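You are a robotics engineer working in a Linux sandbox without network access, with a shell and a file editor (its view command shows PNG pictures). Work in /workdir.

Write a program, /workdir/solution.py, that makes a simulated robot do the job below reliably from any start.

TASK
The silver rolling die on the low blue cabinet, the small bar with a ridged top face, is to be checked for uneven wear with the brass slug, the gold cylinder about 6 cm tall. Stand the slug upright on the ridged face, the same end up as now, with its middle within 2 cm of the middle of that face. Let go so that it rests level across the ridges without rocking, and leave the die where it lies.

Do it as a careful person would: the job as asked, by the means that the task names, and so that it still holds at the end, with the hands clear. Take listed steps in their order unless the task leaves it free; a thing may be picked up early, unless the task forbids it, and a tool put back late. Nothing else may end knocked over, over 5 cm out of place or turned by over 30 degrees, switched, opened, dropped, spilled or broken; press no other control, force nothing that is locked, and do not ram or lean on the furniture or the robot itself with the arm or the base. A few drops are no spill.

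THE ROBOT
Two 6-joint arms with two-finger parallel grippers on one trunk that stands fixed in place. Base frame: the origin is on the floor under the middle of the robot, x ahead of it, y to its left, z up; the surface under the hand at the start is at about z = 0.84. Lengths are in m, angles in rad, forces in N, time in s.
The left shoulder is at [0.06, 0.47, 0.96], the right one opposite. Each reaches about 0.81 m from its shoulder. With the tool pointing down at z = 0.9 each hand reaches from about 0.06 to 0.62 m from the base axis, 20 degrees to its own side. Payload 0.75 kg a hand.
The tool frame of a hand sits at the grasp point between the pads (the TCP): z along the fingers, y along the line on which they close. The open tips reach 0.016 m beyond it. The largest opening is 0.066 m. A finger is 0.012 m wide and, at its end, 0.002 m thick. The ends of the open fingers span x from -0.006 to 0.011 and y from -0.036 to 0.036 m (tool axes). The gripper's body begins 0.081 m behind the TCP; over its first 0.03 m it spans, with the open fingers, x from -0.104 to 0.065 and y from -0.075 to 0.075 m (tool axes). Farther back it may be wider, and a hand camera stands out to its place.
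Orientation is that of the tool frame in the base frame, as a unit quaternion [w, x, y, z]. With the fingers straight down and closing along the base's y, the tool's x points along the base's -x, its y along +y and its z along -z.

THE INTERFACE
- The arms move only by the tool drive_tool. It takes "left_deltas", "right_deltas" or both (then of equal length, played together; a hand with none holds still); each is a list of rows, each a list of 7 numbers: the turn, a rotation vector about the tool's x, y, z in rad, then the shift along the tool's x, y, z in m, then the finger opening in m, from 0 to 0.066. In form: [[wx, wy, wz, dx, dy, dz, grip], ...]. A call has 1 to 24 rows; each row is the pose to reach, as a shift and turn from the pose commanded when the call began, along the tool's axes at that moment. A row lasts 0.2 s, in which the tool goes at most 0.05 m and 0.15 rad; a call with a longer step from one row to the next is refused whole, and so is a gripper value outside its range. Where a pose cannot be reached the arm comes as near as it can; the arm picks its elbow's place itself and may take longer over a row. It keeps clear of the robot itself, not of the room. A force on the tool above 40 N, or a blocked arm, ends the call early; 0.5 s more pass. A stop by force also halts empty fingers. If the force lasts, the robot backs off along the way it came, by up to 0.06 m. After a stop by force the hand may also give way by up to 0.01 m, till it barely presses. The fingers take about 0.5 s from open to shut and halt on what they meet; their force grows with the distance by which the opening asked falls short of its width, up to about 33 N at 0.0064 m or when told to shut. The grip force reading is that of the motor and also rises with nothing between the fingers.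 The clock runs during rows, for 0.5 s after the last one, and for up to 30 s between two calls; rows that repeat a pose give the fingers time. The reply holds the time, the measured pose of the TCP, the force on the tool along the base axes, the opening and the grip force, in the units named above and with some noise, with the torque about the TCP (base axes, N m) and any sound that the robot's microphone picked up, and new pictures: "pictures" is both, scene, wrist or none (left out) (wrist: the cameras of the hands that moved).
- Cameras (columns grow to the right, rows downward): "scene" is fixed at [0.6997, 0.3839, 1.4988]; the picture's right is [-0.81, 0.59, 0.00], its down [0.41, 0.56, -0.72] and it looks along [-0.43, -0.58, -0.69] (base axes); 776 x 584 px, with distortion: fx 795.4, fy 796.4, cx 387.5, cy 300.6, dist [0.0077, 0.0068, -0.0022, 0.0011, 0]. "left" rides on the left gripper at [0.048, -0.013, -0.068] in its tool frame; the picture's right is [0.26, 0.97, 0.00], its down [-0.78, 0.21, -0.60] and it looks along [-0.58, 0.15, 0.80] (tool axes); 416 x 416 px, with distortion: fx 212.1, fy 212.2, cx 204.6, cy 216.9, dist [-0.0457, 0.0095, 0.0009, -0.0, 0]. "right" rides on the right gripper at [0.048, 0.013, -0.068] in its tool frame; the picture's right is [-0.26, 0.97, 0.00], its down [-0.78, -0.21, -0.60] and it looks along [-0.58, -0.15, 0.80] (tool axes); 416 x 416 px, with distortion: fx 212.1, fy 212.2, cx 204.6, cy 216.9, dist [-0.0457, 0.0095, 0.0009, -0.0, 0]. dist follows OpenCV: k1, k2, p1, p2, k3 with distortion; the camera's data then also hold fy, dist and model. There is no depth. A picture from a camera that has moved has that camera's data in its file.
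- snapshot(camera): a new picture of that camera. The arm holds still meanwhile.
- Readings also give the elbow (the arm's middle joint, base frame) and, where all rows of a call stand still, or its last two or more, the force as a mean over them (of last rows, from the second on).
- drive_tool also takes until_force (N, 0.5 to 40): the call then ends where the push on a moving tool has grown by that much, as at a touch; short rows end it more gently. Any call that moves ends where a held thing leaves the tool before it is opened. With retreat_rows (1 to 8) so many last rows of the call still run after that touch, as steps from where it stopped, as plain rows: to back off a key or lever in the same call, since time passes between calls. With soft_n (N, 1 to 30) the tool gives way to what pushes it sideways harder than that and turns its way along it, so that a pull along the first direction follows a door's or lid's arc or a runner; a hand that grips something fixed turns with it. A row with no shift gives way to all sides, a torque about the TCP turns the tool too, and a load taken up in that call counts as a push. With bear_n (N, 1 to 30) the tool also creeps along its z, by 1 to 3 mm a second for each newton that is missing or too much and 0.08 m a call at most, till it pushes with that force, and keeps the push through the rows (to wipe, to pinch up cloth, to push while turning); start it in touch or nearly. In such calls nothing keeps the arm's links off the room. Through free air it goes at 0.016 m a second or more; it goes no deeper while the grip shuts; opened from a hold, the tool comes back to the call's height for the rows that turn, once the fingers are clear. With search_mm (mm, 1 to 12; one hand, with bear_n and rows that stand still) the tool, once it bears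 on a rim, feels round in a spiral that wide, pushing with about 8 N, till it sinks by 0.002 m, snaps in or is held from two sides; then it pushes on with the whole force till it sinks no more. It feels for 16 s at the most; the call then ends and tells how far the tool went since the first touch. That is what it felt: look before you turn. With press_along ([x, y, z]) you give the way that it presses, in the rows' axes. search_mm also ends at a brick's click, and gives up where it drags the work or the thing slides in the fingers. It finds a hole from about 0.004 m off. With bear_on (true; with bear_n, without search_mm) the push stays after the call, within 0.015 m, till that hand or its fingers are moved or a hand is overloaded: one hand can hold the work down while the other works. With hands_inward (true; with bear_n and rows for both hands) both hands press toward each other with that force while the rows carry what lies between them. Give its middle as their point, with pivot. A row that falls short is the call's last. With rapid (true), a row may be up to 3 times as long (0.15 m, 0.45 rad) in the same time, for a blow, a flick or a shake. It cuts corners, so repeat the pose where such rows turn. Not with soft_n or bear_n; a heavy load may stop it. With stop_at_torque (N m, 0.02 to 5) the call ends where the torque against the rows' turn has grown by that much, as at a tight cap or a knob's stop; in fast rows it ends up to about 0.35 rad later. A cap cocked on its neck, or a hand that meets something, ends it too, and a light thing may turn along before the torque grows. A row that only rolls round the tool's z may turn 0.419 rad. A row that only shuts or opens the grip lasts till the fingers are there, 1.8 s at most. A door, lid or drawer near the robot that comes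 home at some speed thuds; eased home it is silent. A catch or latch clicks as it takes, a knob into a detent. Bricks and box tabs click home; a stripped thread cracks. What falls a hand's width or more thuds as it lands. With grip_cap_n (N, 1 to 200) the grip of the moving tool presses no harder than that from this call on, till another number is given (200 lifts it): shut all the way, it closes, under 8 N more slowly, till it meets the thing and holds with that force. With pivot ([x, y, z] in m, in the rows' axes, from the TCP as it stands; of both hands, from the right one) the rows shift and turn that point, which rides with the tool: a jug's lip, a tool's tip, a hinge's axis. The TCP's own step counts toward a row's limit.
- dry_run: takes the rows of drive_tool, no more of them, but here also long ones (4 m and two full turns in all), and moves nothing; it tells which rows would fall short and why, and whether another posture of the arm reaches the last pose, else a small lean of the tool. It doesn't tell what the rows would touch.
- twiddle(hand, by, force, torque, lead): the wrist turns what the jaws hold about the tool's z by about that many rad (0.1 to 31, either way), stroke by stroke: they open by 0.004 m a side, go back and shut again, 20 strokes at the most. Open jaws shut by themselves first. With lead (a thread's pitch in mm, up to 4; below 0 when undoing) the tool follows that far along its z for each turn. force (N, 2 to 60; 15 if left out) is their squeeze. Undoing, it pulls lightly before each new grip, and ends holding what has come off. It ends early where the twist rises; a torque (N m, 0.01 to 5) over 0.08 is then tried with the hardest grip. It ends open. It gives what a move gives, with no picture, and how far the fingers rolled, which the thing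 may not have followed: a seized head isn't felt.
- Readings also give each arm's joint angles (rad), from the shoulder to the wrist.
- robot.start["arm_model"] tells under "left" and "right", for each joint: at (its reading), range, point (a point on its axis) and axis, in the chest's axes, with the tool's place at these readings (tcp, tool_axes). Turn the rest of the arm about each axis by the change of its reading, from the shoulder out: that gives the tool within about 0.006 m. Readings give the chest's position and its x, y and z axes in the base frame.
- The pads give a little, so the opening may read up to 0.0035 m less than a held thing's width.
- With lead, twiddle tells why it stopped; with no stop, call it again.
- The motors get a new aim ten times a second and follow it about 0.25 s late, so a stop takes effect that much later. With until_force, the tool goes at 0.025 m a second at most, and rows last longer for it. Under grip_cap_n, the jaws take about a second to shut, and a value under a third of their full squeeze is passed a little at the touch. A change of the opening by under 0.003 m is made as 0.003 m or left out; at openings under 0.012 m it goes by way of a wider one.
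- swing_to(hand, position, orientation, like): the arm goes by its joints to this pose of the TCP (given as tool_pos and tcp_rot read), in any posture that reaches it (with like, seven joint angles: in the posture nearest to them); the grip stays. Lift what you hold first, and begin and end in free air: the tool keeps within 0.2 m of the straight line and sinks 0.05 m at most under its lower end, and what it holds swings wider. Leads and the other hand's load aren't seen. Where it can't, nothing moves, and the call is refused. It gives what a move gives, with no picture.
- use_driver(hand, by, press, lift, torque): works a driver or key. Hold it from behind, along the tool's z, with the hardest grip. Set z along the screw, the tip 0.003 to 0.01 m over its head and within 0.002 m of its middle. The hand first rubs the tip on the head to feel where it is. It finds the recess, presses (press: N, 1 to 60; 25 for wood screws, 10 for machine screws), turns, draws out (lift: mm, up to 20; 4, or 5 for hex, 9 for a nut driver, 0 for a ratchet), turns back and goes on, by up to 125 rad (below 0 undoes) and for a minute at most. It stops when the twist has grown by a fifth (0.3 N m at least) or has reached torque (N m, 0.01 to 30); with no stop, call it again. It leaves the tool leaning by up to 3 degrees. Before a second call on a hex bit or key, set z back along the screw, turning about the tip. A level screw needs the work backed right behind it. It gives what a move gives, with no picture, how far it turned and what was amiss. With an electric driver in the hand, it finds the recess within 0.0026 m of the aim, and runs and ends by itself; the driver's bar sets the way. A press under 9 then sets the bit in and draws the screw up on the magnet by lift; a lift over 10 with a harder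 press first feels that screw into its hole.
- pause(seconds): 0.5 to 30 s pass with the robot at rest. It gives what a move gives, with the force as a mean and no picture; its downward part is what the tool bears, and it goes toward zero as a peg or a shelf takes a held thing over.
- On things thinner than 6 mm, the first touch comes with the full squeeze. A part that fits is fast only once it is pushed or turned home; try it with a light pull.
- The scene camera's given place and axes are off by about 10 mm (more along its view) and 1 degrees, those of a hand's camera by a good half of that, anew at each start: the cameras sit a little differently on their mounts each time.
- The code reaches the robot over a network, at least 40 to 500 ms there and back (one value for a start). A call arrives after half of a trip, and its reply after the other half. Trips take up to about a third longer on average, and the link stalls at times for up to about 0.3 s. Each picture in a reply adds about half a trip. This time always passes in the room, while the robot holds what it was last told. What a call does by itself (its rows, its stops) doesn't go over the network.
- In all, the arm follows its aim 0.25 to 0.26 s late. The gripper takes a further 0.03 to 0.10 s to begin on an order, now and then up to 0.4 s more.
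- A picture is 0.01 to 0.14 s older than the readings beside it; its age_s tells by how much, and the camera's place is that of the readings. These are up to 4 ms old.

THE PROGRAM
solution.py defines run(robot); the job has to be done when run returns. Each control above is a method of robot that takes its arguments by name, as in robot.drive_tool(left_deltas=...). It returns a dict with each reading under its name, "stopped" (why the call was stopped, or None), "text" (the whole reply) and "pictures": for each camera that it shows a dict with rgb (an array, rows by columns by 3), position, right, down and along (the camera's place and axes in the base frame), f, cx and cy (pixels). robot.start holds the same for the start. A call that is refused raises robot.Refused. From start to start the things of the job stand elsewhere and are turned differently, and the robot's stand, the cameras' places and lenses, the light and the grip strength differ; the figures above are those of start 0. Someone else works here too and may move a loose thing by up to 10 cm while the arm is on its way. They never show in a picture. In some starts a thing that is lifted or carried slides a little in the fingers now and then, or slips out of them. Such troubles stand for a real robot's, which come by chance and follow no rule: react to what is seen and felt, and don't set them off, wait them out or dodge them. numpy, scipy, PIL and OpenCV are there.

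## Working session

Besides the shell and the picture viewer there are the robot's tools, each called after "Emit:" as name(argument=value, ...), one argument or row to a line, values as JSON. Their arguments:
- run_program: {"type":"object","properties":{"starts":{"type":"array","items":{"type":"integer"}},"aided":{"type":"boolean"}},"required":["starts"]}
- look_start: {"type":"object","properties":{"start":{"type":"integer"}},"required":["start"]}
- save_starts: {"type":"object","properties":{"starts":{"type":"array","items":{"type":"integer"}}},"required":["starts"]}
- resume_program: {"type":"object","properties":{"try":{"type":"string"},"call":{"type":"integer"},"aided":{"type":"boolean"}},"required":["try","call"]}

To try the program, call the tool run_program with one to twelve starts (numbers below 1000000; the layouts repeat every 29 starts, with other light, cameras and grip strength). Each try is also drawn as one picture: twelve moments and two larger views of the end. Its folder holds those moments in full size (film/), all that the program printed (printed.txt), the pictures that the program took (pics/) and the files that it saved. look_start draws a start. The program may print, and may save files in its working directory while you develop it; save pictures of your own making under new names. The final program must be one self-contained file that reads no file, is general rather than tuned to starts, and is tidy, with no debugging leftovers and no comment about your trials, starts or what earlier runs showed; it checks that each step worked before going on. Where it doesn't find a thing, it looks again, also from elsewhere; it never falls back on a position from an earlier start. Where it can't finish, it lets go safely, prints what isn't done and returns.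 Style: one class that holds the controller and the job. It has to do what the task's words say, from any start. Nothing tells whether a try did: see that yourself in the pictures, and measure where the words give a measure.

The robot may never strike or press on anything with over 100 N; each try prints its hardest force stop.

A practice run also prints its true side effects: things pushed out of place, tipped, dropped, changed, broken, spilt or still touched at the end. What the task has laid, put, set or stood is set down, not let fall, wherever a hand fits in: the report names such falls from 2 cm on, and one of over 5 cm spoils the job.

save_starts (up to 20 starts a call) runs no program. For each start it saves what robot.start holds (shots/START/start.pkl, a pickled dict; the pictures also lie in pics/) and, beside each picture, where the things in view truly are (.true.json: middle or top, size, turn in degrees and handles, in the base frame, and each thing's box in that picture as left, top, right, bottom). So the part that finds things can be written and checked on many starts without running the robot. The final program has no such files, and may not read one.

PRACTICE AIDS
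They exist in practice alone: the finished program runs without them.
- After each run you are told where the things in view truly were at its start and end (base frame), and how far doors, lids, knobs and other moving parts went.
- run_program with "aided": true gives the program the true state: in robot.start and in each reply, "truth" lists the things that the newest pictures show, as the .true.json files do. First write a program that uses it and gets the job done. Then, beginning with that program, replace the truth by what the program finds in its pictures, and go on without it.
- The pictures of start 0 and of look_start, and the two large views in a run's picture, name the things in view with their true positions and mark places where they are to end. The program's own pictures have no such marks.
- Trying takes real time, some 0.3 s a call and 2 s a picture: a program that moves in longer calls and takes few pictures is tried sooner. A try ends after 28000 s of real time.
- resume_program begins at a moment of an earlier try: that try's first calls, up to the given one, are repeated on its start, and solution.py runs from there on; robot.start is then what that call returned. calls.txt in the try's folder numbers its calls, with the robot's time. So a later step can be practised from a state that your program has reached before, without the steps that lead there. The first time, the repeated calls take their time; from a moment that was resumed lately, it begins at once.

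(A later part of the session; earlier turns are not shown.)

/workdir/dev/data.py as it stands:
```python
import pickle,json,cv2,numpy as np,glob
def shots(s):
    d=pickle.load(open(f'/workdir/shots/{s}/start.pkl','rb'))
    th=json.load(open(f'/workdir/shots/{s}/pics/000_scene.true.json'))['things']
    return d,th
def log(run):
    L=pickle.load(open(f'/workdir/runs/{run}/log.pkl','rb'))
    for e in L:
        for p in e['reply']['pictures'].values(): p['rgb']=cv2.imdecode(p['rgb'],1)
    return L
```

View /workdir/dev/s.png

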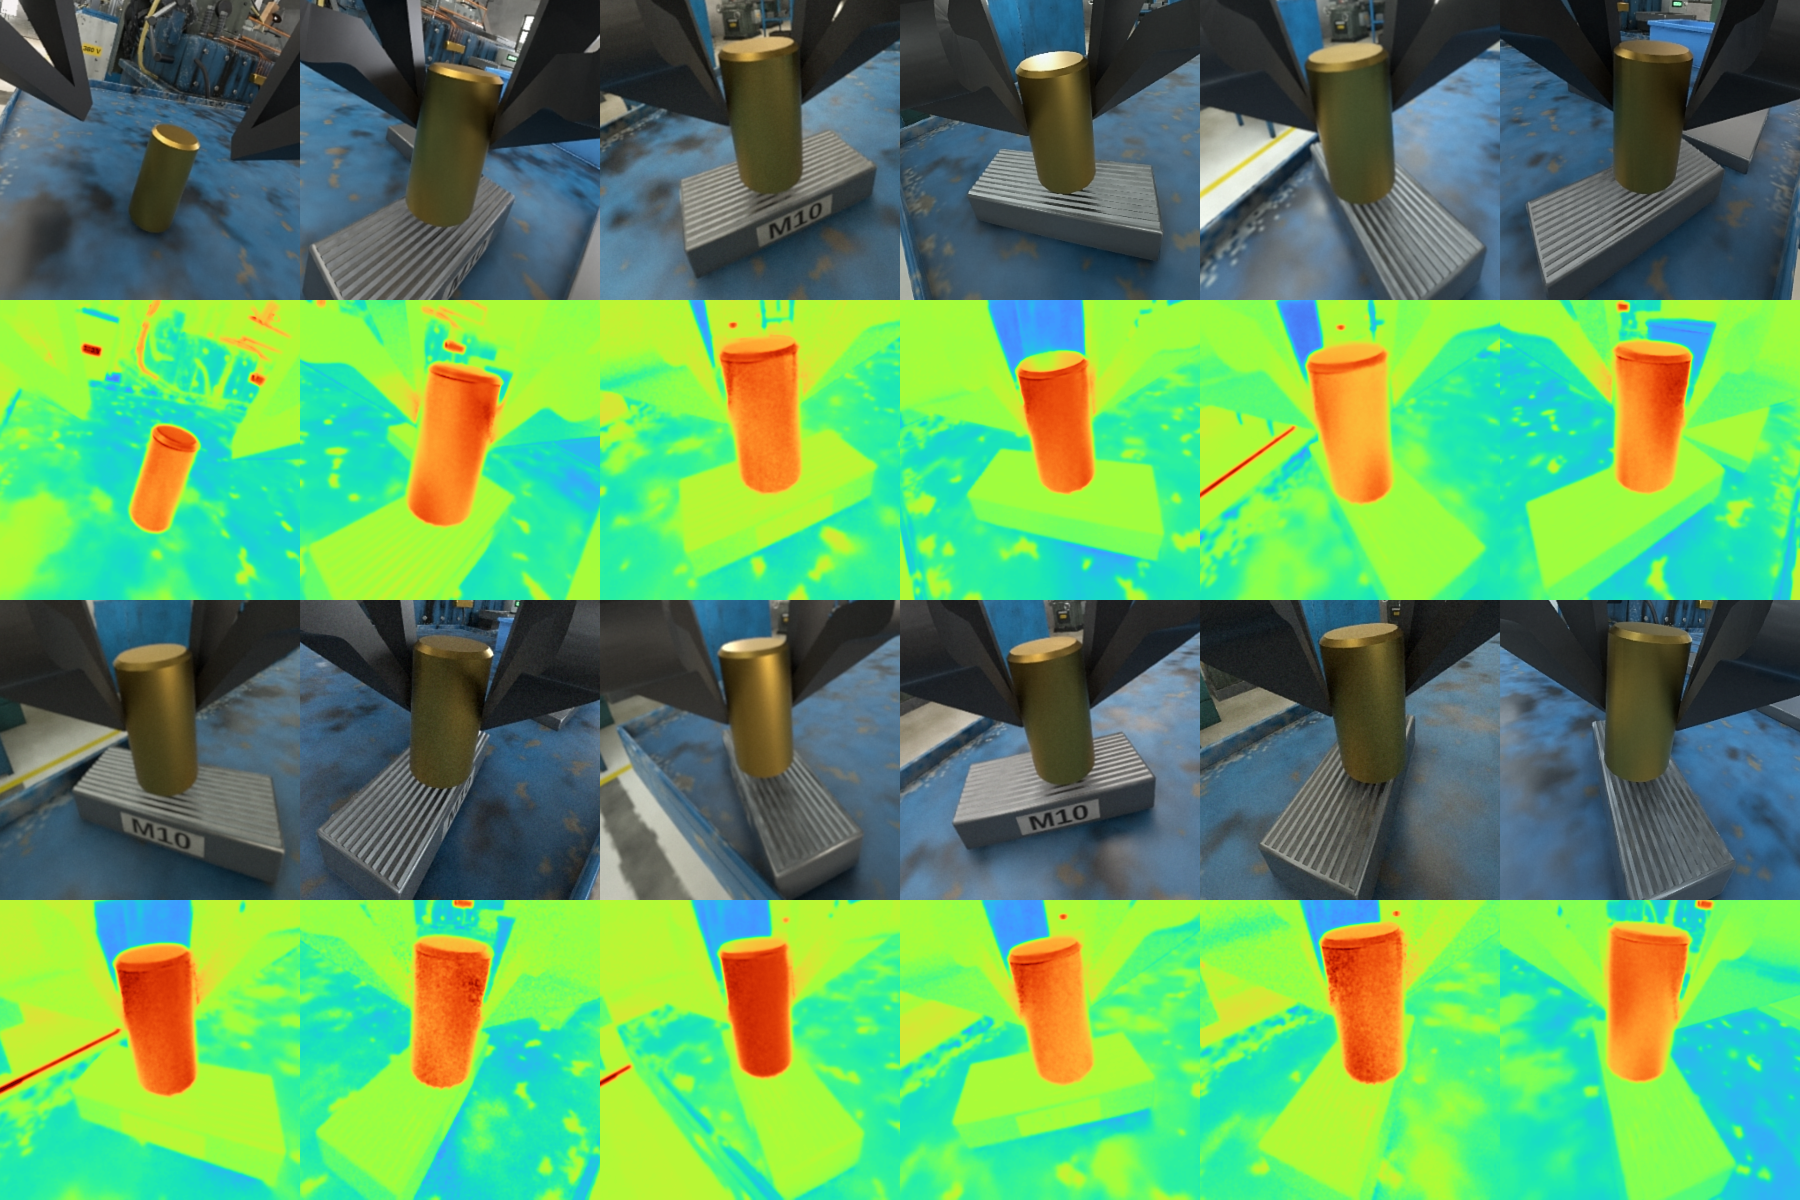

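```bash
cd /workdir; cat > dev/see.py <<'E'
import itertools
from types import SimpleNamespace

import cv2
import numpy as np
from scipy import ndimage
from scipy.spatial.transform import Rotation

UP = np.array([0.0, 0.0, 1.0])
TABLE = 0.84
SLUG_RADIUS, SLUG_HEIGHT, CHAMFER = 0.015, 0.06, 0.002
DIE, PLATE = np.array([0.10, 0.04, 0.022]), np.array([0.11, 0.06, 0.014])
RING = np.array([[np.cos(a), np.sin(a), 0] for a in np.radians(np.arange(0, 360, 10))])
CUBE = np.array(list(itertools.product((-0.5, 0.5), repeat=3)))
SHAPES = {
    'slug': np.vstack([RING * SLUG_RADIUS - UP * SLUG_HEIGHT / 2,
                       RING * SLUG_RADIUS + UP * (SLUG_HEIGHT / 2 - CHAMFER),
                       RING * (SLUG_RADIUS - CHAMFER) + UP * SLUG_HEIGHT / 2]),
    'die': CUBE * DIE,
    'plate': CUBE * PLATE,
}


def turn(axis, angle):
    return Rotation.from_euler(axis, angle).as_matrix()


def view_of(picture):
    logs = np.log(cv2.GaussianBlur(picture['rgb'].astype(np.float32), (0, 0), 0.8) + 6)
    return SimpleNamespace(
        origin=np.array(picture['position']),
        axes=np.array([picture['right'], picture['down'], picture['along']]),
        focal=np.array([picture['f'], picture.get('fy', picture['f'])]),
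        centre=np.array([picture['cx'], picture['cy']]),
        dist=picture.get('dist', np.zeros(5)),
        warmth=(logs[..., 0] + logs[..., 1]) / 2 - logs[..., 2],
        light=logs.mean(axis=2))


def project(view, points):
    local = (points - view.origin) @ view.axes.T
    xy = local[..., :2] / np.maximum(local[..., 2:], 0.005)
    k1, k2, p1, p2, k3 = view.dist
    near = np.clip(xy, -1.5, 1.5)
    r2 = (near ** 2).sum(axis=-1, keepdims=True)
    skew = np.array([p2, p1])
    xy = xy * (1 + r2 * (k1 + r2 * (k2 + r2 * k3))) + 2 * near * (near @ skew)[..., None] + r2 * skew
    return xy * view.focal + view.centre


def sample(image, pixels):
    flat = np.clip(pixels, -9, 9999).astype(np.float32).reshape(len(pixels), -1, 2)
    return cv2.remap(image, flat, None, cv2.INTER_LINEAR, borderValue=np.nan).reshape(pixels.shape[:-1])


def outline(view, thing, count=90):
    corners = thing.centre + SHAPES[thing.kind] @ thing.axes.T
    pixels = project(view, corners)
    hull = cv2.convexHull(pixels.astype(np.float32), returnPoints=False)[:, 0]
    hull = np.r_[hull, hull[0]]
    sides = np.diff(pixels[hull], axis=0)
    length = np.linalg.norm(sides, axis=1) + 1e-9
    place = np.interp((np.arange(count) + 0.5) / count, np.r_[0, np.cumsum(length)] / length.sum(), np.arange(len(hull)))
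    side, share = place.astype(int), place[:, None] % 1
    points = corners[hull[side]] * (1 - share) + corners[hull[side + 1]] * share
    return points, (sides / length[:, None])[side, ::-1] * [1, -1]


def fit(view, thing, reaches, height_play, tilt_play):
    fitted = SimpleNamespace(**vars(thing))
    image = view.gold if thing.kind == 'slug' else view.grey
    for reach in reaches:
        points, normals = outline(view, fitted)
        pixels = project(view, points)
        steps = np.linspace(-2.5, 2.5, 21) * reach
        line = pixels[:, None] + steps[:, None] * normals[:, None]
        half = max(1.0, reach / 4) * normals[:, None]
        edge = np.nan_to_num(sample(image, line - half) - sample(image, line + half)).clip(0) ** 3
        edge *= np.exp(-0.5 * (steps / reach) ** 2)
        offset = edge @ steps / (edge.sum(axis=1) + 1e-12)
        weight = edge.max(axis=1) / (edge.max(axis=1) + 0.08 ** 3)
        weight *= 0.3 / (1 + (reach / 3) ** 2) / (1 + (offset / reach) ** 2)
        slope = ((project(view, points[:, None] + 1e-4 * np.eye(3)) - pixels[:, None]) * normals[:, None]).sum(axis=2) / 1e-4
        jacobian = np.c_[slope, np.cross(points - fitted.centre, slope)]
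        axis = fitted.axes[:, 2]
        prior = np.diag([1e3, 1e3, height_play ** -2, 1, 1, 1])
        prior[3:, 3:] += (np.eye(3) - np.outer(axis, axis)) / tilt_play ** 2
        wanted = np.r_[0, 0, thing.centre[2] - fitted.centre[2], np.cross(axis, thing.axes[:, 2])]
        step = np.linalg.solve(jacobian.T @ (weight[:, None] * jacobian) + prior, jacobian.T @ (weight * offset) + prior @ wanted)
        fitted.centre = fitted.centre + step[:3]
        fitted.axes = Rotation.from_rotvec(step[3:]).as_matrix() @ fitted.axes
    return fitted
E
cat > dev/t1.py <<'E'
import sys; sys.path.insert(0,'/workdir/dev')
from data import *; from see import *
ims=[]
for s in range(0,40):
    d,th=shots(s); p=d['pictures']['scene']; v=view_of(p); T={t['name']:t for t in th}
    out=[]
    for nm in ('brass slug','rolling die'):
        b=T[nm]['box']; w=v.warmth[max(b[1],0):b[3],b[0]:b[2]]
        h,wd=w.shape; c=w[h//2-4:h//2+5,wd//2-4:wd//2+5]
        out.append('%s %.2f'%(nm[-4:],np.median(c)))
    g=np.stack(np.meshgrid(np.arange(0.33,0.6,0.004),np.arange(-0.3,0.1,0.004),[0.84]),-1)[:,:,0]
    w=sample(v.warmth,project(v,g))
    print(s,*out,'table',np.round(np.nanpercentile(w,[5,25,50,75]),2),'nan %.2f'%np.isnan(w).mean(), np.round(p['dist'],3), 'err',np.round(project(v,np.array(T['rolling die']['centre']))-np.array(T['rolling die']['box']).reshape(2,2).mean(0)))
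E
python dev/t1.py
```

```text
0 slug 0.71  die 0.06 table [-0.61 -0.51 -0.44 -0.3 ] nan 0.02 [ 0.008  0.007 -0.002  0.001  0.   ] err [-13.  -8.]
1 slug 0.51  die 0.02 table [-0.42 -0.36 -0.3  -0.17] nan 0.18 [ 0.008  0.007 -0.002  0.001  0.   ] err [ 1. -3.]
2 slug 0.73  die -0.04 table [-0.46 -0.42 -0.35 -0.18] nan 0.05 [ 0.008  0.007 -0.002  0.001  0.   ] err [-0. -7.]
3 slug 0.54  die 0.08 table [-0.58 -0.5  -0.44 -0.34] nan 0.00 [ 0.008  0.007 -0.002  0.001  0.   ] err [11.  5.]
4 slug 0.38  die 0.01 table [-0.42 -0.37 -0.32 -0.17] nan 0.13 [ 0.008  0.007 -0.002  0.001  0.   ] err [27. 18.]
5 slug 0.59  die -0.03 table [-0.48 -0.43 -0.38 -0.22] nan 0.00 [ 0.008  0.007 -0.002  0.001  0.   ] err [ -1. -14.]
6 slug 0.47  die 0.00 table [-0.57 -0.49 -0.41 -0.27] nan 0.06 [ 0.008  0.007 -0.002  0.001  0.   ] err [-7. -9.]
7 slug 0.36  die -0.01 table [-0.6  -0.53 -0.45 -0.16] nan 0.06 [ 0.008  0.007 -0.002  0.001  0.   ] err [ -1. -13.]
8 slug 0.39  die -0.03 table [-0.46 -0.42 -0.37 -0.23] nan 0.49 [ 0.008  0.007 -0.002  0.001  0.   ] err [-8.  1.]
9 slug 0.63  die 0.08 table [-0.52 -0.45 -0.38 -0.2 ] nan 0.00 [ 0.008  0.007 -0.002  0.001  0.   ] err [19. -5.]
10 slug 0.80  die 0.09 table [-0.34 -0.29 -0.22 -0.04] nan 0.00 [ 0.008  0.007 -0.002  0.001  0.   ] err [ 3. 11.]
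11 slug 0.71  die 0.00 table [-0.45 -0.37 -0.3  -0.13] nan 0.02 [ 0.008  0.007 -0.002  0.001  0.   ] err [ 2. -8.]
12 slug 0.96  die 0.10 table [-0.51 -0.44 -0.37 -0.13] nan 0.17 [ 0.008  0.007 -0.002  0.001  0.   ] err [  7. -30.]
13 slug 0.91  die 0.07 table [-0.42 -0.33 -0.2   0.07] nan 0.10 [ 0.008  0.007 -0.002  0.001  0.   ] err [3. 2.]
14 slug 0.79  die 0.08 table [-0.39 -0.33 -0.24  0.05] nan 0.00 [ 0.008  0.007 -0.002  0.001  0.   ] err [  9. -10.]
15 slug 0.76  die 0.03 table [-0.38 -0.34 -0.29 -0.15] nan 0.00 [ 0.008  0.007 -0.002  0.001  0.   ] err [16.  4.]
16 slug 0.73  die -0.02 table [-0.46 -0.41 -0.36 -0.23] nan 0.54 [ 0.008  0.007 -0.002  0.001  0.   ] err [-8. -4.]
17 slug 0.50  die 0.00 table [-0.56 -0.48 -0.4  -0.07] nan 0.47 [ 0.008  0.007 -0.002  0.001  0.   ] err [-11.   7.]
18 slug 0.89  die -0.00 table [-0.5  -0.43 -0.36 -0.13] nan 0.00 [ 0.008  0.007 -0.002  0.001  0.   ] err [5. 6.]
19 slug 0.80  die 0.08 table [-0.5  -0.43 -0.36 -0.17] nan 0.00 [ 0.008  0.007 -0.002  0.001  0.   ] err [ 13. -13.]
20 slug 0.80  die -0.01 table [-0.65 -0.56 -0.49 -0.25] nan 0.01 [ 0.008  0.007 -0.002  0.001  0.   ] err [5. 1.]
21 slug 0.73  die -0.02 table [-0.45 -0.41 -0.35 -0.21] nan 0.11 [ 0.008  0.007 -0.002  0.001  0.   ] err [-10. -12.]
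22 slug 0.65  die -0.08 table [-0.52 -0.45 -0.31 -0.08] nan 0.27 [ 0.008  0.007 -0.002  0.001  0.   ] err [ -8. -12.]
23 slug 0.77  die 0.04 table [-0.55 -0.44 -0.35 -0.13] nan 0.03 [ 0.008  0.007 -0.002  0.001  0.   ] err [ -0. -12.]
24 slug 0.78  die -0.04 table [-0.54 -0.46 -0.4  -0.23] nan 0.43 [ 0.008  0.007 -0.002  0.001  0.   ] err [-2.  6.]
25 slug 0.76  die -0.03 table [-0.61 -0.54 -0.47 -0.23] nan 0.10 [ 0.008  0.007 -0.002  0.001  0.   ] err [3. 1.]
26 slug 0.54  die 0.01 table [-0.46 -0.38 -0.32 -0.18] nan 0.10 [ 0.008  0.007 -0.002  0.001  0.   ] err [  5. -13.]
27 slug 0.58  die -0.03 table [-0.67 -0.59 -0.51 -0.3 ] nan 0.07 [ 0.008  0.007 -0.002  0.001  0.   ] err [  5. -13.]
28 slug 0.46  die -0.04 table [-0.4  -0.34 -0.23 -0.04] nan 0.04 [ 0.008  0.007 -0.002  0.001  0.   ] err [-17. -23.]
29 slug 0.47  die -0.06 table [-0.73 -0.64 -0.56 -0.37] nan 0.02 [ 0.008  0.007 -0.002  0.001  0.   ] err [ 10. -16.]
30 slug 0.67  die 0.11 table [-0.45 -0.38 -0.31 -0.14] nan 0.00 [ 0.008  0.007 -0.002  0.001  0.   ] err [ 1. -3.]
31 slug 0.61  die 0.08 table [-0.35 -0.28 -0.22 -0.06] nan 0.04 [ 0.008  0.007 -0.002  0.001  0.   ] err [ 2. -5.]
32 slug 0.66  die -0.10 table [-0.6  -0.51 -0.46 -0.37] nan 0.03 [ 0.008  0.007 -0.002  0.001  0.   ] err [-1.  4.]
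33 slug 0.64  die -0.01 table [-0.44 -0.4  -0.35 -0.23] nan 0.10 [ 0.008  0.007 -0.002  0.001  0.   ] err [-10.  14.]
34 slug 0.52  die -0.01 table [-0.62 -0.55 -0.49 -0.31] nan 0.01 [ 0.008  0.007 -0.002  0.001  0.   ] err [-8.  8.]
35 slug 0.77  die -0.08 table [-0.55 -0.5  -0.44 -0.28] nan 0.05 [ 0.008  0.007 -0.002  0.001  0.   ] err [ 6. -1.]
36 slug 0.55  die -0.03 table [-0.62 -0.55 -0.47 -0.29] nan 0.07 [ 0.008  0.007 -0.002  0.001  0.   ] err [-7.  1.]
37 slug 0.80  die 0.04 table [-0.38 -0.33 -0.24  0.01] nan 0.51 [ 0.008  0.007 -0.002  0.001  0.   ] err [ -1. -20.]
38 slug 0.58  die 0.01 table [-0.54 -0.48 -0.42 -0.33] nan 0.00 [ 0.008  0.007 -0.002  0.001  0.   ] err [11. -6.]
39 slug 0.55  die 0.01 table [-0.42 -0.37 -0.3  -0.12] nan 0.14 [ 0.008  0.007 -0.002  0.001  0.   ] err [ 8. 14.]
```

```bash
cd /workdir; python - <<'E'
s=open('dev/see.py').read()
s=s.replace("""    logs = np.log(cv2.GaussianBlur(picture['rgb'].astype(np.float32), (0, 0), 0.8) + 6)
""","""    logs = np.log(cv2.GaussianBlur(picture['rgb'].astype(np.float32), (0, 0), 0.8) + 6)
    warmth = (logs[..., 0] + logs[..., 1]) / 2 - logs[..., 2]
    warmth -= np.median(warmth[np.abs(warmth) < 0.2]) / 2
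""").replace("""        warmth=(logs[..., 0] + logs[..., 1]) / 2 - logs[..., 2],
""","""        warmth=warmth,
        gold=np.clip(warmth / 0.5, -0.2, 1),
        grey=np.clip(1 + warmth / 0.4, 0, 1.15),
""").replace("0.08 ** 3","0.15 ** 3")
s+='''

def thing_at(kind, place, yaw=0.0):
    return SimpleNamespace(kind=kind, centre=np.array(place, float), axes=turn('z', yaw))


def candidates(view, kind, floor, around, span, count):
    cell, shape = 0.004, SHAPES[kind]
    height = np.ptp(shape[:, 2])
    steps = np.arange(-span, span, cell)
    grid = np.stack(np.meshgrid(around[0] + steps, around[1] + steps, [floor], indexing='ij'), axis=-1)[:, :, 0]
    mask = view.gold.clip(0) if kind == 'slug' else np.clip(1.3 - np.abs(view.warmth) / 0.22, 0, 1)
    layers = [sample(mask, project(view, grid + UP * height * share)) for share in (0.05, 0.5, 0.95)]
    footprint = np.nan_to_num(np.fmin.reduce(layers), nan=0.3)
    yaws = np.radians([0] if kind == 'slug' else np.arange(0, 180, 10))
    scores = []
    for yaw in yaws:
        inside = np.zeros((43, 43), np.uint8)
        corners = (shape @ turn('z', yaw).T)[:, 1::-1] / cell + 21
        cv2.fillConvexPoly(inside, cv2.convexHull(np.round(corners * 16).astype(np.int32)), 1, shift=4)
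        border = cv2.dilate(inside, np.ones((7, 7), np.uint8)) - inside
        scores.append(cv2.filter2D(footprint, -1, inside / inside.sum() - border / border.sum()))
    best, which = np.max(scores, axis=0), np.argmax(scores, axis=0)
    peaks = np.argwhere((best == ndimage.maximum_filter(best, 9)) & (best > 0.15))
    peaks = sorted(map(tuple, peaks), key=lambda peak: -best[peak])[:count]
    return [thing_at(kind, grid[peak] + UP * height / 2, yaws[which[peak]]) for peak in peaks]


def rate(view, thing):
    points, normals = outline(view, thing)
    pixels = project(view, points)
    image = view.gold if thing.kind == 'slug' else view.grey
    step = sample(image, pixels - 2 * normals) - sample(image, pixels + 2 * normals)
    shade = np.abs(sample(view.light, pixels - 1.5 * normals) - sample(view.light, pixels + 1.5 * normals))
    middle = project(view, thing.centre)
    inner = sample(view.warmth, middle + (pixels - middle)[:, None] * np.linspace(0.2, 0.9, 6)[:, None])
    inner = inner[np.isfinite(inner)]
    seen = np.isfinite(step)
    if seen.sum() < 5 or not len(inner):
        return 0, 0, 0, 0
    pure = np.mean(inner > 0.25) if thing.kind == 'slug' else np.mean(np.abs(inner - np.median(inner)) < 0.08)
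    return seen.mean(), np.clip(step[seen] / 0.4, -1, 1).mean(), np.clip(shade[seen] / 0.15, 0, 1).mean(), pure


def top_face(view, thing):
    size = np.ptp(SHAPES[thing.kind], axis=0)
    x, y = np.meshgrid(np.arange(-0.045, 0.045, 0.001), np.arange(-0.018, 0.018, 0.0005), indexing='ij')
    local = np.stack([x, y, np.full_like(x, size[2] / 2)], axis=-1)
    return sample(view.light, project(view, thing.centre + local @ thing.axes.T))


def on_level(view, point, height):
    return view.origin + (point - view.origin) * (height - view.origin[2]) / (point[2] - view.origin[2])
'''
open('dev/see.py','w').write(s)
E
cat > dev/t2.py <<'E'
import sys,time; sys.path.insert(0,'/workdir/dev')
from data import *; from see import *
np.set_printoptions(precision=2,suppress=True,linewidth=150)
faces=[]
for s in range(int(sys.argv[1]),int(sys.argv[2])):
    d,th=shots(s); p=d['pictures']['scene']; t0=time.time(); v=view_of(p)
    def who(c):
        t=min(th,key=lambda t:np.linalg.norm(np.array(t['centre'][:2])-c[:2])); e=np.linalg.norm(np.array(t['centre'][:2])-c[:2])
        return t['name'][-5:] if e<0.05 else '-'
    print('==',s)
    for kind,n in (('slug',3),('die',5),('plate',5)):
        L=[]
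        for c in candidates(v,kind,0.84,(0.5,-0.1),0.4,n):
            f=fit(v,c,(5,4,3,2,2,1.5,1.2),0.015,0.02); r=rate(v,f)
            if r[1]*r[3]>0.25: L.append('%s %s dz%.0f'%(who(on_level(v,f.centre,c.centre[2])),np.array(r),(f.centre[2]-c.centre[2])*1e3))
            if kind=='die' and who(f.centre)=='g die': faces.append(top_face(v,f))
        print(' ',kind,' | '.join(L))
print(time.time()-t0)
faces=[np.nan_to_num(np.clip((f-np.nanmean(f))*400+128,0,255)).astype(np.uint8) for f in faces]
while len(faces)%10: faces.append(faces[0]*0)
cv2.imwrite('dev/s.png',cv2.resize(np.vstack([np.hstack(faces[i:i+10]) for i in range(0,len(faces),10)]),None,fx=2,fy=2))
E
python dev/t2.py 0 20
```

```text
== 0
  slug  slug [1.   0.96 0.7  0.89] dz-18
  die plate [1.   0.71 0.66 0.98] dz16 | plate [1.   0.6  0.49 0.97] dz17 | g die [1.   0.95 0.78 0.8 ] dz-17 | - [0.62 0.53 0.48 1.  ] dz2
  plate plate [1.   0.98 0.71 0.96] dz-19 | plate [1.   0.94 0.72 0.92] dz-14 | g die [1.   0.47 0.49 0.68] dz-22 | - [0.58 0.52 0.49 1.  ] dz-0
== 1
  slug  slug [1.   1.   0.95 0.93] dz-17
  die g die [1.   0.82 0.89 0.94] dz-11 | plate [0.9  0.46 0.5  1.  ] dz9
  plate plate [0.88 0.96 1.   1.  ] dz-30 | g die [1.   0.37 0.46 0.74] dz-19
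== 2
  slug  slug [1.   0.81 0.92 0.71] dz-19
  die g die [1.   0.89 0.66 0.98] dz-50 | plate [1.   0.4  0.48 1.  ] dz18 | - [1.   0.65 0.71 0.94] dz74 | - [1.   0.68 0.73 0.98] dz78 | - [0.82 0.42 0.46 1.  ] dz-0
  plate plate [1.   0.98 1.   1.  ] dz-30 | g die [1.   0.46 0.45 0.7 ] dz-11 | - [1.   0.64 0.63 0.93] dz-50 | - [0.86 0.4  0.44 1.  ] dz0 | - [0.57 0.37 0.4  1.  ] dz0
== 3
  slug  slug [1.   1.   0.91 0.93] dz-31
  die g die [1.   0.97 0.75 0.93] dz-12 | plate [1.   0.6  0.53 0.97] dz6 | plate [1.   0.43 0.41 0.94] dz-3
  plate plate [1.   0.99 0.74 0.96] dz-30 | plate [1.   0.89 0.85 0.96] dz-17 | g die [1.   0.56 0.46 0.72] dz-26
== 4
  slug  slug [1.   0.98 0.94 0.91] dz-14
  die g die [1.   0.82 0.91 0.85] dz-4 | plate [0.73 0.65 0.68 1.  ] dz34 | - [1.   0.36 0.37 1.  ] dz-0 | - [1.   0.36 0.42 1.  ] dz0
  plate plate [0.71 0.95 0.96 1.  ] dz-28 | - [1.   0.33 0.39 1.  ] dz0
== 5
  slug  slug [1.   0.99 0.75 0.96] dz-17
  die plate [1.   0.85 0.69 1.  ] dz21 | g die [1.   0.96 0.82 0.79] dz-15 | - [0.64 0.38 0.47 0.9 ] dz0 | - [0.64 0.38 0.46 0.9 ] dz-0 | - [0.54 0.48 0.55 1.  ] dz0
  plate plate [1.   0.84 0.72 0.96] dz-29 | g die [1.   0.48 0.47 0.65] dz-25 | - [0.56 0.38 0.47 0.86] dz0 | - [0.88 0.41 0.59 1.  ] dz0
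== 6
  slug  slug [1.   1.   0.95 0.93] dz-28
  die plate [1.   0.78 0.78 0.93] dz11 | plate [1.   0.63 0.64 0.96] dz-8 | g die [1.   0.97 0.92 0.85] dz-22 | - [1.   0.29 0.26 0.87] dz-6
  plate plate [1.   0.98 0.88 0.96] dz-40 | plate [1.   0.84 0.81 0.92] dz-32 | g die [1.   0.67 0.64 0.77] dz-52
== 7
  slug  slug [1.   0.95 0.9  0.87] dz-20
  die g die [1.   0.86 0.89 0.96] dz7 | plate [1.   0.63 0.52 0.99] dz27 | plate [1.   0.5  0.39 1.  ] dz16 | - [0.8  0.29 0.45 0.95] dz2
  plate plate [0.97 0.99 0.81 1.  ] dz-16 | plate [1.   0.96 0.79 1.  ] dz-19 | g die [1.   0.54 0.71 0.73] dz-14 | - [1.   0.4  0.55 0.99] dz15
== 8
  slug  slug [1.   1.   0.95 0.93] dz-14
  die g die [1.   0.81 0.8  0.88] dz-25 | plate [0.58 0.44 0.49 1.  ] dz8 | - [1.   0.48 0.59 0.94] dz-31 | - [0.86 0.43 0.45 1.  ] dz-0 | - [0.62 0.3  0.32 1.  ] dz-0
  plate g die [1.   0.48 0.49 0.76] dz-37 | plate [0.56 0.98 0.99 1.  ] dz-28 | - [0.84 0.42 0.45 1.  ] dz0 | - [0.79 0.28 0.32 1.  ] dz0 | - [1.   0.31 0.41 0.95] dz5
== 9
  slug  slug [1.   1.   0.84 0.93] dz-29 | - [0.73 0.35 0.28 1.  ] dz6 | - [1.   0.48 0.36 0.99] dz-0
  die plate [1.   0.88 0.77 0.97] dz23 | g die [1.   0.94 0.92 0.88] dz-10 | plate [0.6  0.87 0.68 1.  ] dz24
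  plate plate [1.   0.95 0.82 0.9 ] dz-15 | g die [1.   0.55 0.69 0.73] dz-21 | plate [0.59 1.   0.71 0.95] dz-19
== 10
  slug  slug [1.   1.   0.97 0.92] dz-19
  die g die [1.   0.94 0.73 0.87] dz-8 | plate [1.   0.95 0.95 1.  ] dz52 | - [1.   0.65 0.67 1.  ] dz36 | - [1.   0.35 0.44 0.96] dz1
  plate plate [1.   0.96 0.92 0.97] dz-11 | - [1.   0.99 0.99 1.  ] dz-13 | - [0.92 0.32 0.5  1.  ] dz2
== 11
  slug  slug [1.   1.   0.88 1.  ] dz-17
  die plate [1.   0.92 0.96 1.  ] dz11 | g die [1.   0.8  0.86 0.81] dz-20 | plate [0.58 0.84 0.94 1.  ] dz12 | - [1.   0.77 0.78 1.  ] dz25 | - [1.   0.34 0.36 0.95] dz3
  plate plate [1.   0.89 0.93 0.91] dz-28 | g die [1.   0.61 0.64 0.68] dz-6 | plate [0.52 0.93 0.98 0.98] dz-13 | - [1.   0.77 0.78 0.94] dz-31 | - [1.   0.33 0.35 0.99] dz3
== 12
  slug  slug [0.71 0.95 0.74 0.88] dz-24
  die plate [1.   0.89 0.85 1.  ] dz6 | plate [1.   0.6  0.52 0.99] dz12 | g die [1.   0.91 0.82 0.87] dz-30 | - [0.73 0.46 0.57 1.  ] dz0 | - [0.51 0.28 0.39 1.  ] dz0
  plate plate [1.   0.95 0.69 0.96] dz-42 | plate [1.   0.93 0.83 0.92] dz-49 | g die [1.   0.41 0.59 0.65] dz-36 | - [0.71 0.41 0.6  1.  ] dz0 | - [1.   0.35 0.44 0.99] dz0
== 13
  slug  slug [1.   0.88 0.73 0.74] dz-28
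  die plate [1.   0.97 0.66 1.  ] dz42 | plate [0.59 1.   0.98 1.  ] dz29 | g die [1.   0.87 0.81 0.88] dz-35 | - [1.   0.34 0.48 1.  ] dz-0 | - [0.82 0.47 0.41 0.56] dz3
  plate plate [1.   0.95 0.95 0.94] dz-23 | plate [1.   0.95 0.95 0.94] dz-23 | plate [0.54 1.   0.98 1.  ] dz-15 | - [1.   0.33 0.44 1.  ] dz-0
== 14
  slug  slug [1.   0.94 0.98 0.83] dz-21
  die g die [1.   0.96 0.92 0.91] dz-7 | plate [1.   0.78 0.82 1.  ] dz58 | plate [0.89 0.7  0.68 1.  ] dz37 | - [1.   0.41 0.6  0.96] dz1
  plate plate [1.   0.98 0.9  0.95] dz-6 | plate [0.71 1.   0.99 1.  ] dz-5 | g die [1.   0.48 0.74 0.75] dz-34 | - [1.   0.33 0.41 0.99] dz0
== 15
  slug  slug [1.   1.   0.98 0.9 ] dz-21
  die plate [1.   0.65 0.67 1.  ] dz9 | g die [1.   0.85 0.93 0.78] dz-18 | plate [1.   0.61 0.66 1.  ] dz7 | - [0.59 0.49 0.5  1.  ] dz0 | - [0.28 0.48 0.52 1.  ] dz-0
  plate plate [1.   0.96 1.   1.  ] dz-31 | plate [1.   0.89 1.   1.  ] dz-27 | g die [1.   0.4  0.56 0.67] dz-22 | - [0.36 0.4  0.43 1.  ] dz-0 | - [0.86 0.39 0.41 1.  ] dz0
== 16
  slug  slug [1.   1.   0.87 0.95] dz-15
  die g die [1.   0.9  0.76 0.94] dz-24 | - [0.79 0.45 0.47 1.  ] dz-0 | - [0.6  0.29 0.32 1.  ] dz0 | - [1.   0.34 0.43 1.  ] dz0 | g die [1.   0.39 0.49 0.69] dz6
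  plate g die [1.   0.51 0.45 0.75] dz-44 | - [0.79 0.44 0.46 1.  ] dz0 | - [0.83 0.44 0.73 0.98] dz3 | - [0.63 0.34 0.37 1.  ] dz0 | - [1.   0.34 0.37 1.  ] dz-0
== 17
  slug  slug [1.   1.   0.9  0.93] dz-22
  die plate [1.   0.83 0.72 1.  ] dz0 | plate [0.46 0.94 0.74 1.  ] dz3 | g die [1.   0.84 0.8  0.83] dz-15 | - [1.   0.36 0.68 0.99] dz-2 | - [0.7  0.37 0.39 0.96] dz-0
  plate plate [1.   0.94 0.77 0.89] dz-27 | plate [0.41 1.   0.76 0.99] dz-12 | - [1.   0.39 0.64 0.99] dz4 | - [0.82 0.3  0.4  1.  ] dz-0
== 18
  slug  slug [1.   0.83 0.84 0.84] dz-12
  die g die [1.   0.91 0.97 0.97] dz14 | plate [1.   0.91 0.78 1.  ] dz66 | plate [1.   0.55 0.55 1.  ] dz57 | - [1.   0.5  0.58 0.95] dz-29
  plate plate [1.   1.   0.95 1.  ] dz4 | plate [1.   0.98 0.76 0.95] dz1 | g die [1.   0.64 0.67 0.75] dz-14 | - [1.   0.3  0.52 0.99] dz-1
== 19
  slug  slug [1.   1.   0.95 0.91] dz-16 | - [0.83 0.35 0.29 1.  ] dz4 | - [1.   0.56 0.32 1.  ] dz-2
  die plate [0.79 0.74 0.66 1.  ] dz28 | g die [1.   0.95 0.73 0.83] dz-37 | plate [0.56 0.55 0.47 0.99] dz8
  plate plate [0.77 0.99 0.91 0.95] dz-18 | g die [1.   0.54 0.49 0.66] dz-37 | plate [0.53 1.   0.81 0.98] dz-20
0.21496868133544922
```

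View /workdir/dev/s.png

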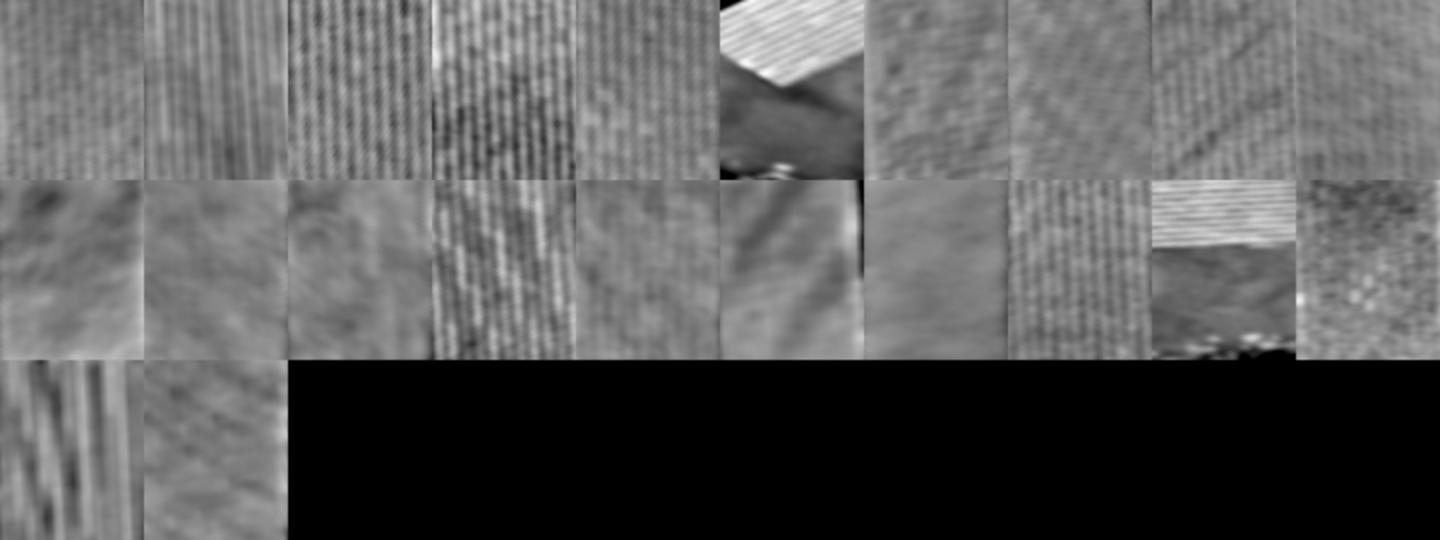

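```bash
cd /workdir; cat > dev/t3.py <<'E'
import sys,time; sys.path.insert(0,'/workdir/dev')
from data import *; from see import *
np.set_printoptions(precision=2,suppress=True,linewidth=150)
ims=[];E={'slug':[],'die':[],'plate':[]};S={k:[] for k in E}
for s in range(40):
    d,th=shots(s); p=d['pictures']['scene']; v=view_of(p)
    for kind,nm in (('slug','brass slug'),('die','rolling die'),('plate','steel plate')):
        t=[t for t in th if t['name']==nm][0]; b=np.array(t['box'],float)
        if b[0]<2 or b[1]<2 or b[2]>772 or b[3]>580: continue
        g=thing_at(kind,t['centre'],np.radians(t['yaw'])); px=project(v,g.centre+SHAPES[kind]@g.axes.T)
        S[kind].append(np.ptp(px,axis=0)/(b[2:]-b[:2]))
        cs=candidates(v,kind,0.84,t['centre'],0.06,1)
        if not cs: print('miss',s,kind); continue
        f=fit(v,cs[0],(5,4,3,2,2,1.5,1.2),0.015,0.02); px=project(v,f.centre+SHAPES[kind]@f.axes.T)
        E[kind].append(np.r_[px.min(0),px.max(0)]-b)
        if s in (0,2,6,10,12,13):
            c=project(v,f.centre).astype(int); im=cv2.copyMakeBorder(p['rgb'][...,::-1],80,80,80,80,0)[c[1]+16:c[1]+144,c[0]+16:c[0]+144]
            im=cv2.resize(im,None,fx=2.5,fy=2.5,interpolation=cv2.INTER_CUBIC)
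            for q in project(v,outline(v,f,50)[0]): cv2.circle(im,tuple(np.round((q-c+64+.5)*2.5-.5).astype(int)),1,(0,0,255),-1)
            ims.append(im)
for k in E: print(k,np.median(E[k],0),np.std(E[k],0),'scale',np.mean(S[k],0),np.std(S[k],0))
while len(ims)%6: ims.append(ims[0]*0)
cv2.imwrite('dev/s.png',np.vstack([np.hstack(ims[i:i+6]) for i in range(0,len(ims),6)]))
E
python dev/t3.py
```

```text
miss 32 slug
slug [ 0.03 -0.64 -0.85 -1.7 ] [0.67 0.46 0.55 0.64] scale [1.01 1.02] [0.03 0.02]
die [ 0.17 -1.33 -0.8  -1.15] [3.26 9.51 1.51 6.9 ] scale [1.01 1.02] [0.02 0.04]
plate [ 0.77 -1.3  -1.43 -2.08] [6.   1.8  6.41 5.88] scale [1.01 1.02] [0.02 0.02]
```

View /workdir/dev/s.png

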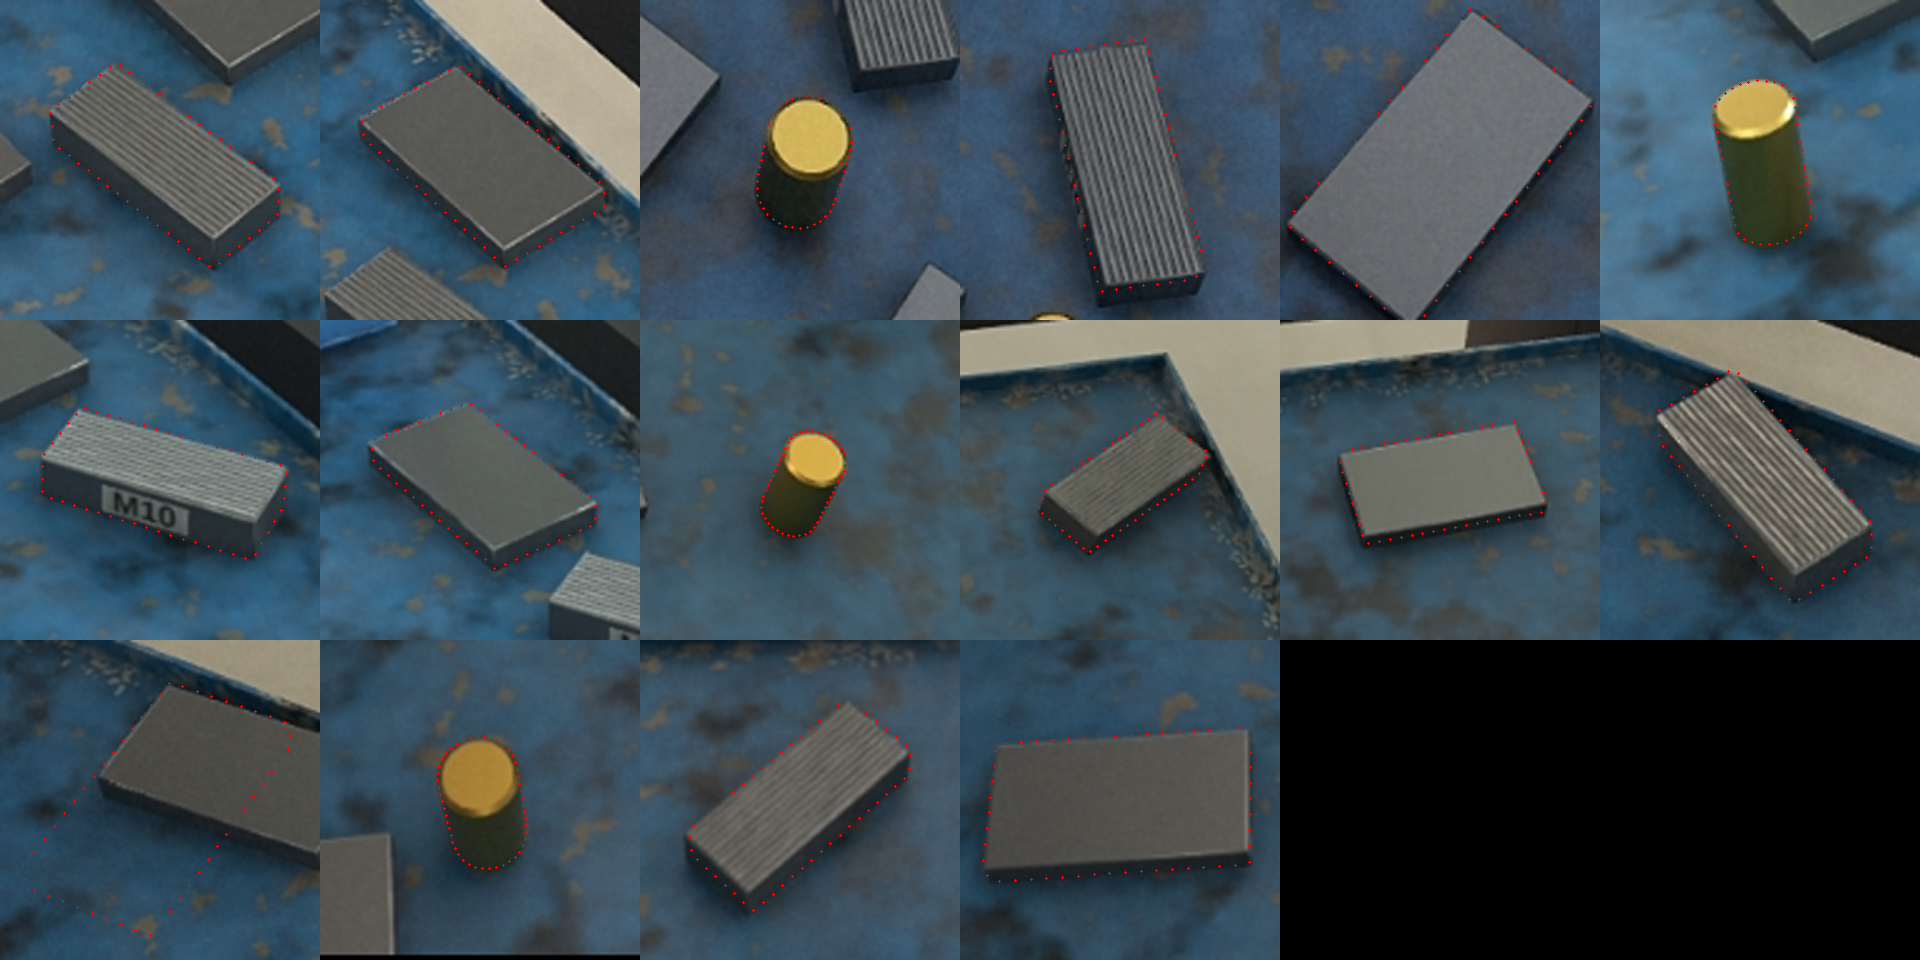

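```bash
cd /workdir; python - <<'E'
s=open('dev/see.py').read()
s=s.replace("""        grey=np.clip(1 + warmth / 0.4, 0, 1.15),
""","""        grey=np.where(ndimage.maximum_filter(warmth, 5) > 0.4, np.nan, np.clip(1 + warmth / 0.4, 0, 1.15)),
""")
a=s.index('def rate('); b=s.index('def top_face')
s=s[:a]+'''def rate(view, thing):
    points, normals = outline(view, thing)
    pixels, middle = project(view, points), project(view, thing.centre)
    image = view.gold if thing.kind == 'slug' else view.grey
    step = sample(image, pixels - 2 * normals) - sample(image, pixels + 2 * normals)
    inner = sample(image, middle + (pixels - middle)[:, None] * np.linspace(0.2, 0.9, 6)[:, None])
    seen = np.isfinite(step)
    if seen.mean() < 0.3 or np.isnan(inner).all():
        return 0.0
    contrast = np.clip(step[seen] / 0.3, -1, 1).sum() / (seen.sum() + 0.3 * (~seen).sum())
    return contrast * np.mean(inner[np.isfinite(inner)] > 0.5)


'''+s[b:]
s=s.replace("""    mask = view.gold.clip(0) if kind == 'slug' else np.clip(1.3 - np.abs(view.warmth) / 0.22, 0, 1)
""","""    mask = np.clip(view.gold * 1.5 if kind == 'slug' else (view.grey - 0.4) * 2, 0, 1)
""")
s+='''

def search(view, kind, floor, around, span, count=6):
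    found = []
    for guess in candidates(view, kind, floor, around, span, count):
        size = view.focal[0] / np.linalg.norm(guess.centre - view.origin)
        reaches = np.geomspace(0.006 * size, 1.2, 9)
        thing = fit(view, guess, reaches, 0.015, view.tilt_play)
        thing.score = rate(view, thing)
        if kind == 'die':
            rival = SimpleNamespace(kind='plate', centre=guess.centre - UP * 0.004, axes=thing.axes)
            thing.rival = rate(view, fit(view, rival, np.r_[reaches[:2], reaches], 0.015, view.tilt_play))
        found.append(thing)
    return sorted(found, key=lambda thing: -thing.score)
'''
s=s.replace("def view_of(picture):","def view_of(picture, tilt_play):").replace("        warmth=warmth,\n","        tilt_play=tilt_play,\n        warmth=warmth,\n")
open('dev/see.py','w').write(s)
E
cat > dev/t2.py <<'E'
import sys,time; sys.path.insert(0,'/workdir/dev')
from data import *; from see import *
np.set_printoptions(precision=2,suppress=True,linewidth=150)
for s in range(int(sys.argv[1]),int(sys.argv[2])):
    d,th=shots(s); p=d['pictures']['scene']; t0=time.time(); v=view_of(p,0.02)
    def who(c):
        t=min(th,key=lambda t:np.linalg.norm(np.array(t['centre'][:2])-c[:2])); e=np.linalg.norm(np.array(t['centre'][:2])-c[:2])
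        return t['name'][-5:].strip()+'%.0f'%(e*1e3) if e<0.05 else '-'
    a=search(v,'slug',0.84,(0.5,-0.1),0.4,3); b=search(v,'die',0.84,(0.5,-0.1),0.4,8)
    print(s,*['%s %.2f'%(who(on_level(v,t.centre,0.87)),t.score) for t in a[:2]],'||',*['%s %.2f/%.2f'%(who(on_level(v,t.centre,0.851)),t.score,t.rival) for t in sorted(b,key=lambda t:t.rival-2*t.score)[:3]])
print(time.time()-t0)
E
python dev/t2.py 0 40
```

```text
0 slug12 0.89 - 0.00 || g die15 0.91/0.34 - 0.72/0.34 - 0.68/0.32
1 slug1 0.93 - 0.06 || g die1 0.85/0.57 - 0.60/0.59 - 0.55/0.54
2 slug4 0.62 - 0.00 || g die3 0.95/0.40 - 0.72/0.68 - 0.42/0.42
3 slug13 0.93 - 0.04 || g die13 0.97/0.43 - 0.38/0.27 - 0.38/0.33
4 slug31 0.91 || g die33 0.82/0.47 - 0.37/0.35 - 0.36/0.35
5 slug13 0.96 - 0.06 || g die18 0.98/0.68 plate19 0.88/0.87 - 0.44/0.00
6 slug13 0.92 - 0.00 || g die14 0.92/0.69 plate27 0.77/0.86 - 0.44/0.44
7 slug10 0.85 - 0.00 || g die10 0.89/0.46 - 0.40/0.35 - 0.35/0.31
8 slug15 0.92 || g die13 0.81/0.56 - 0.52/0.22 - 0.53/0.29
9 slug26 0.93 - 0.51 || g die30 0.94/0.39 plate32 0.94/0.94 plate28 0.75/0.81
10 slug18 0.92 || g die25 0.97/0.40 plate21 0.98/0.98 - 0.37/0.19
11 slug9 1.00 - 0.00 || g die11 0.80/0.57 plate11 0.95/0.88 - 0.78/0.77
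12 slug26 0.79 - 0.00 || g die34 0.90/0.35 plate38 0.92/0.95 - 0.42/0.37
13 slug10 0.69 blank27 0.00 || g die7 0.90/0.47 plate7 0.99/0.96 plate14 0.83/0.80
14 slug19 0.79 || g die20 0.96/0.40 - 0.71/0.35 - 0.71/0.36
15 slug28 0.90 - 0.00 || g die28 0.83/0.40 - 0.71/0.35 - 0.71/0.34
16 slug6 0.95 - 0.00 || g die4 0.91/0.46 - 0.42/0.41 - 0.36/0.34
17 slug14 0.94 blank43 0.00 || g die13 0.85/0.51 plate14 0.88/0.94 plate17 0.70/0.70
18 slug10 0.71 - 0.00 || g die13 0.92/0.52 - 0.70/0.19 - 0.82/0.43
19 slug24 0.91 - 0.57 || g die26 0.90/0.31 - 0.75/0.38 - 0.74/0.39
20 slug7 0.96 || g die6 0.87/0.49 plate5 0.79/0.99 - 0.38/0.35
21 slug12 0.71 - 0.00 || g die8 0.58/0.24 - 0.41/0.41 plate11 0.66/0.95
22 slug13 0.93 || g die13 0.72/0.35 plate13 0.84/0.85 - 0.42/0.31
23 slug11 0.96 - 0.00 || g die13 0.92/0.49 plate19 0.76/0.98 - 0.44/0.41
24 slug8 0.73 - 0.00 || - 0.70/0.23 - 0.71/0.32 plate5 0.96/0.86
25 slug6 0.78 - 0.00 || g die7 0.92/0.30 plate4 0.94/0.95 - 0.41/0.36
26 slug9 0.83 - 0.09 || g die1 0.72/0.59 - 0.62/0.42 - 0.58/0.40
27 slug11 0.91 || g die15 0.90/0.42 - 0.66/0.23 - 0.69/0.32
28 slug31 0.83 - 0.00 || g die20 0.73/0.29 plate27 0.81/0.66 - 0.52/0.51
29 slug26 0.89 - 0.00 || plate39 0.96/0.76 plate39 0.96/0.76 plate36 0.90/0.96
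30 slug6 0.98 plate21 0.00 || g die4 0.98/0.46 - 0.40/0.36 - 0.36/0.30
31 slug1 0.89 blank37 0.00 || g die3 0.81/0.41 plate2 0.81/0.81 - 0.52/0.28
32 slug9 0.46 slug9 0.46 || g die10 0.40/0.21 - 0.38/0.37 - 0.38/0.39
33 slug25 0.96 || g die19 0.95/0.51 plate12 0.67/0.92 - 0.35/0.33
34 slug19 0.92 - 0.04 || g die17 0.96/0.72 plate19 0.83/0.97 - 0.51/0.43
35 slug7 0.66 || g die7 0.92/0.43 plate9 0.95/0.96 - 0.45/0.45
36 slug10 0.92 - 0.00 || g die8 0.89/0.39 - 0.41/0.32 plate4 0.67/0.92
37 slug11 0.92 - 0.00 || g die9 0.68/0.34 - 0.43/0.42 - 0.42/0.41
38 slug22 0.89 - 0.83 || g die25 0.93/0.41 plate29 0.78/0.84 plate27 0.80/0.95
39 slug16 0.80 || g die37 0.83/0.39 plate20 0.92/0.95 - 0.38/0.37
0.1720271110534668
```

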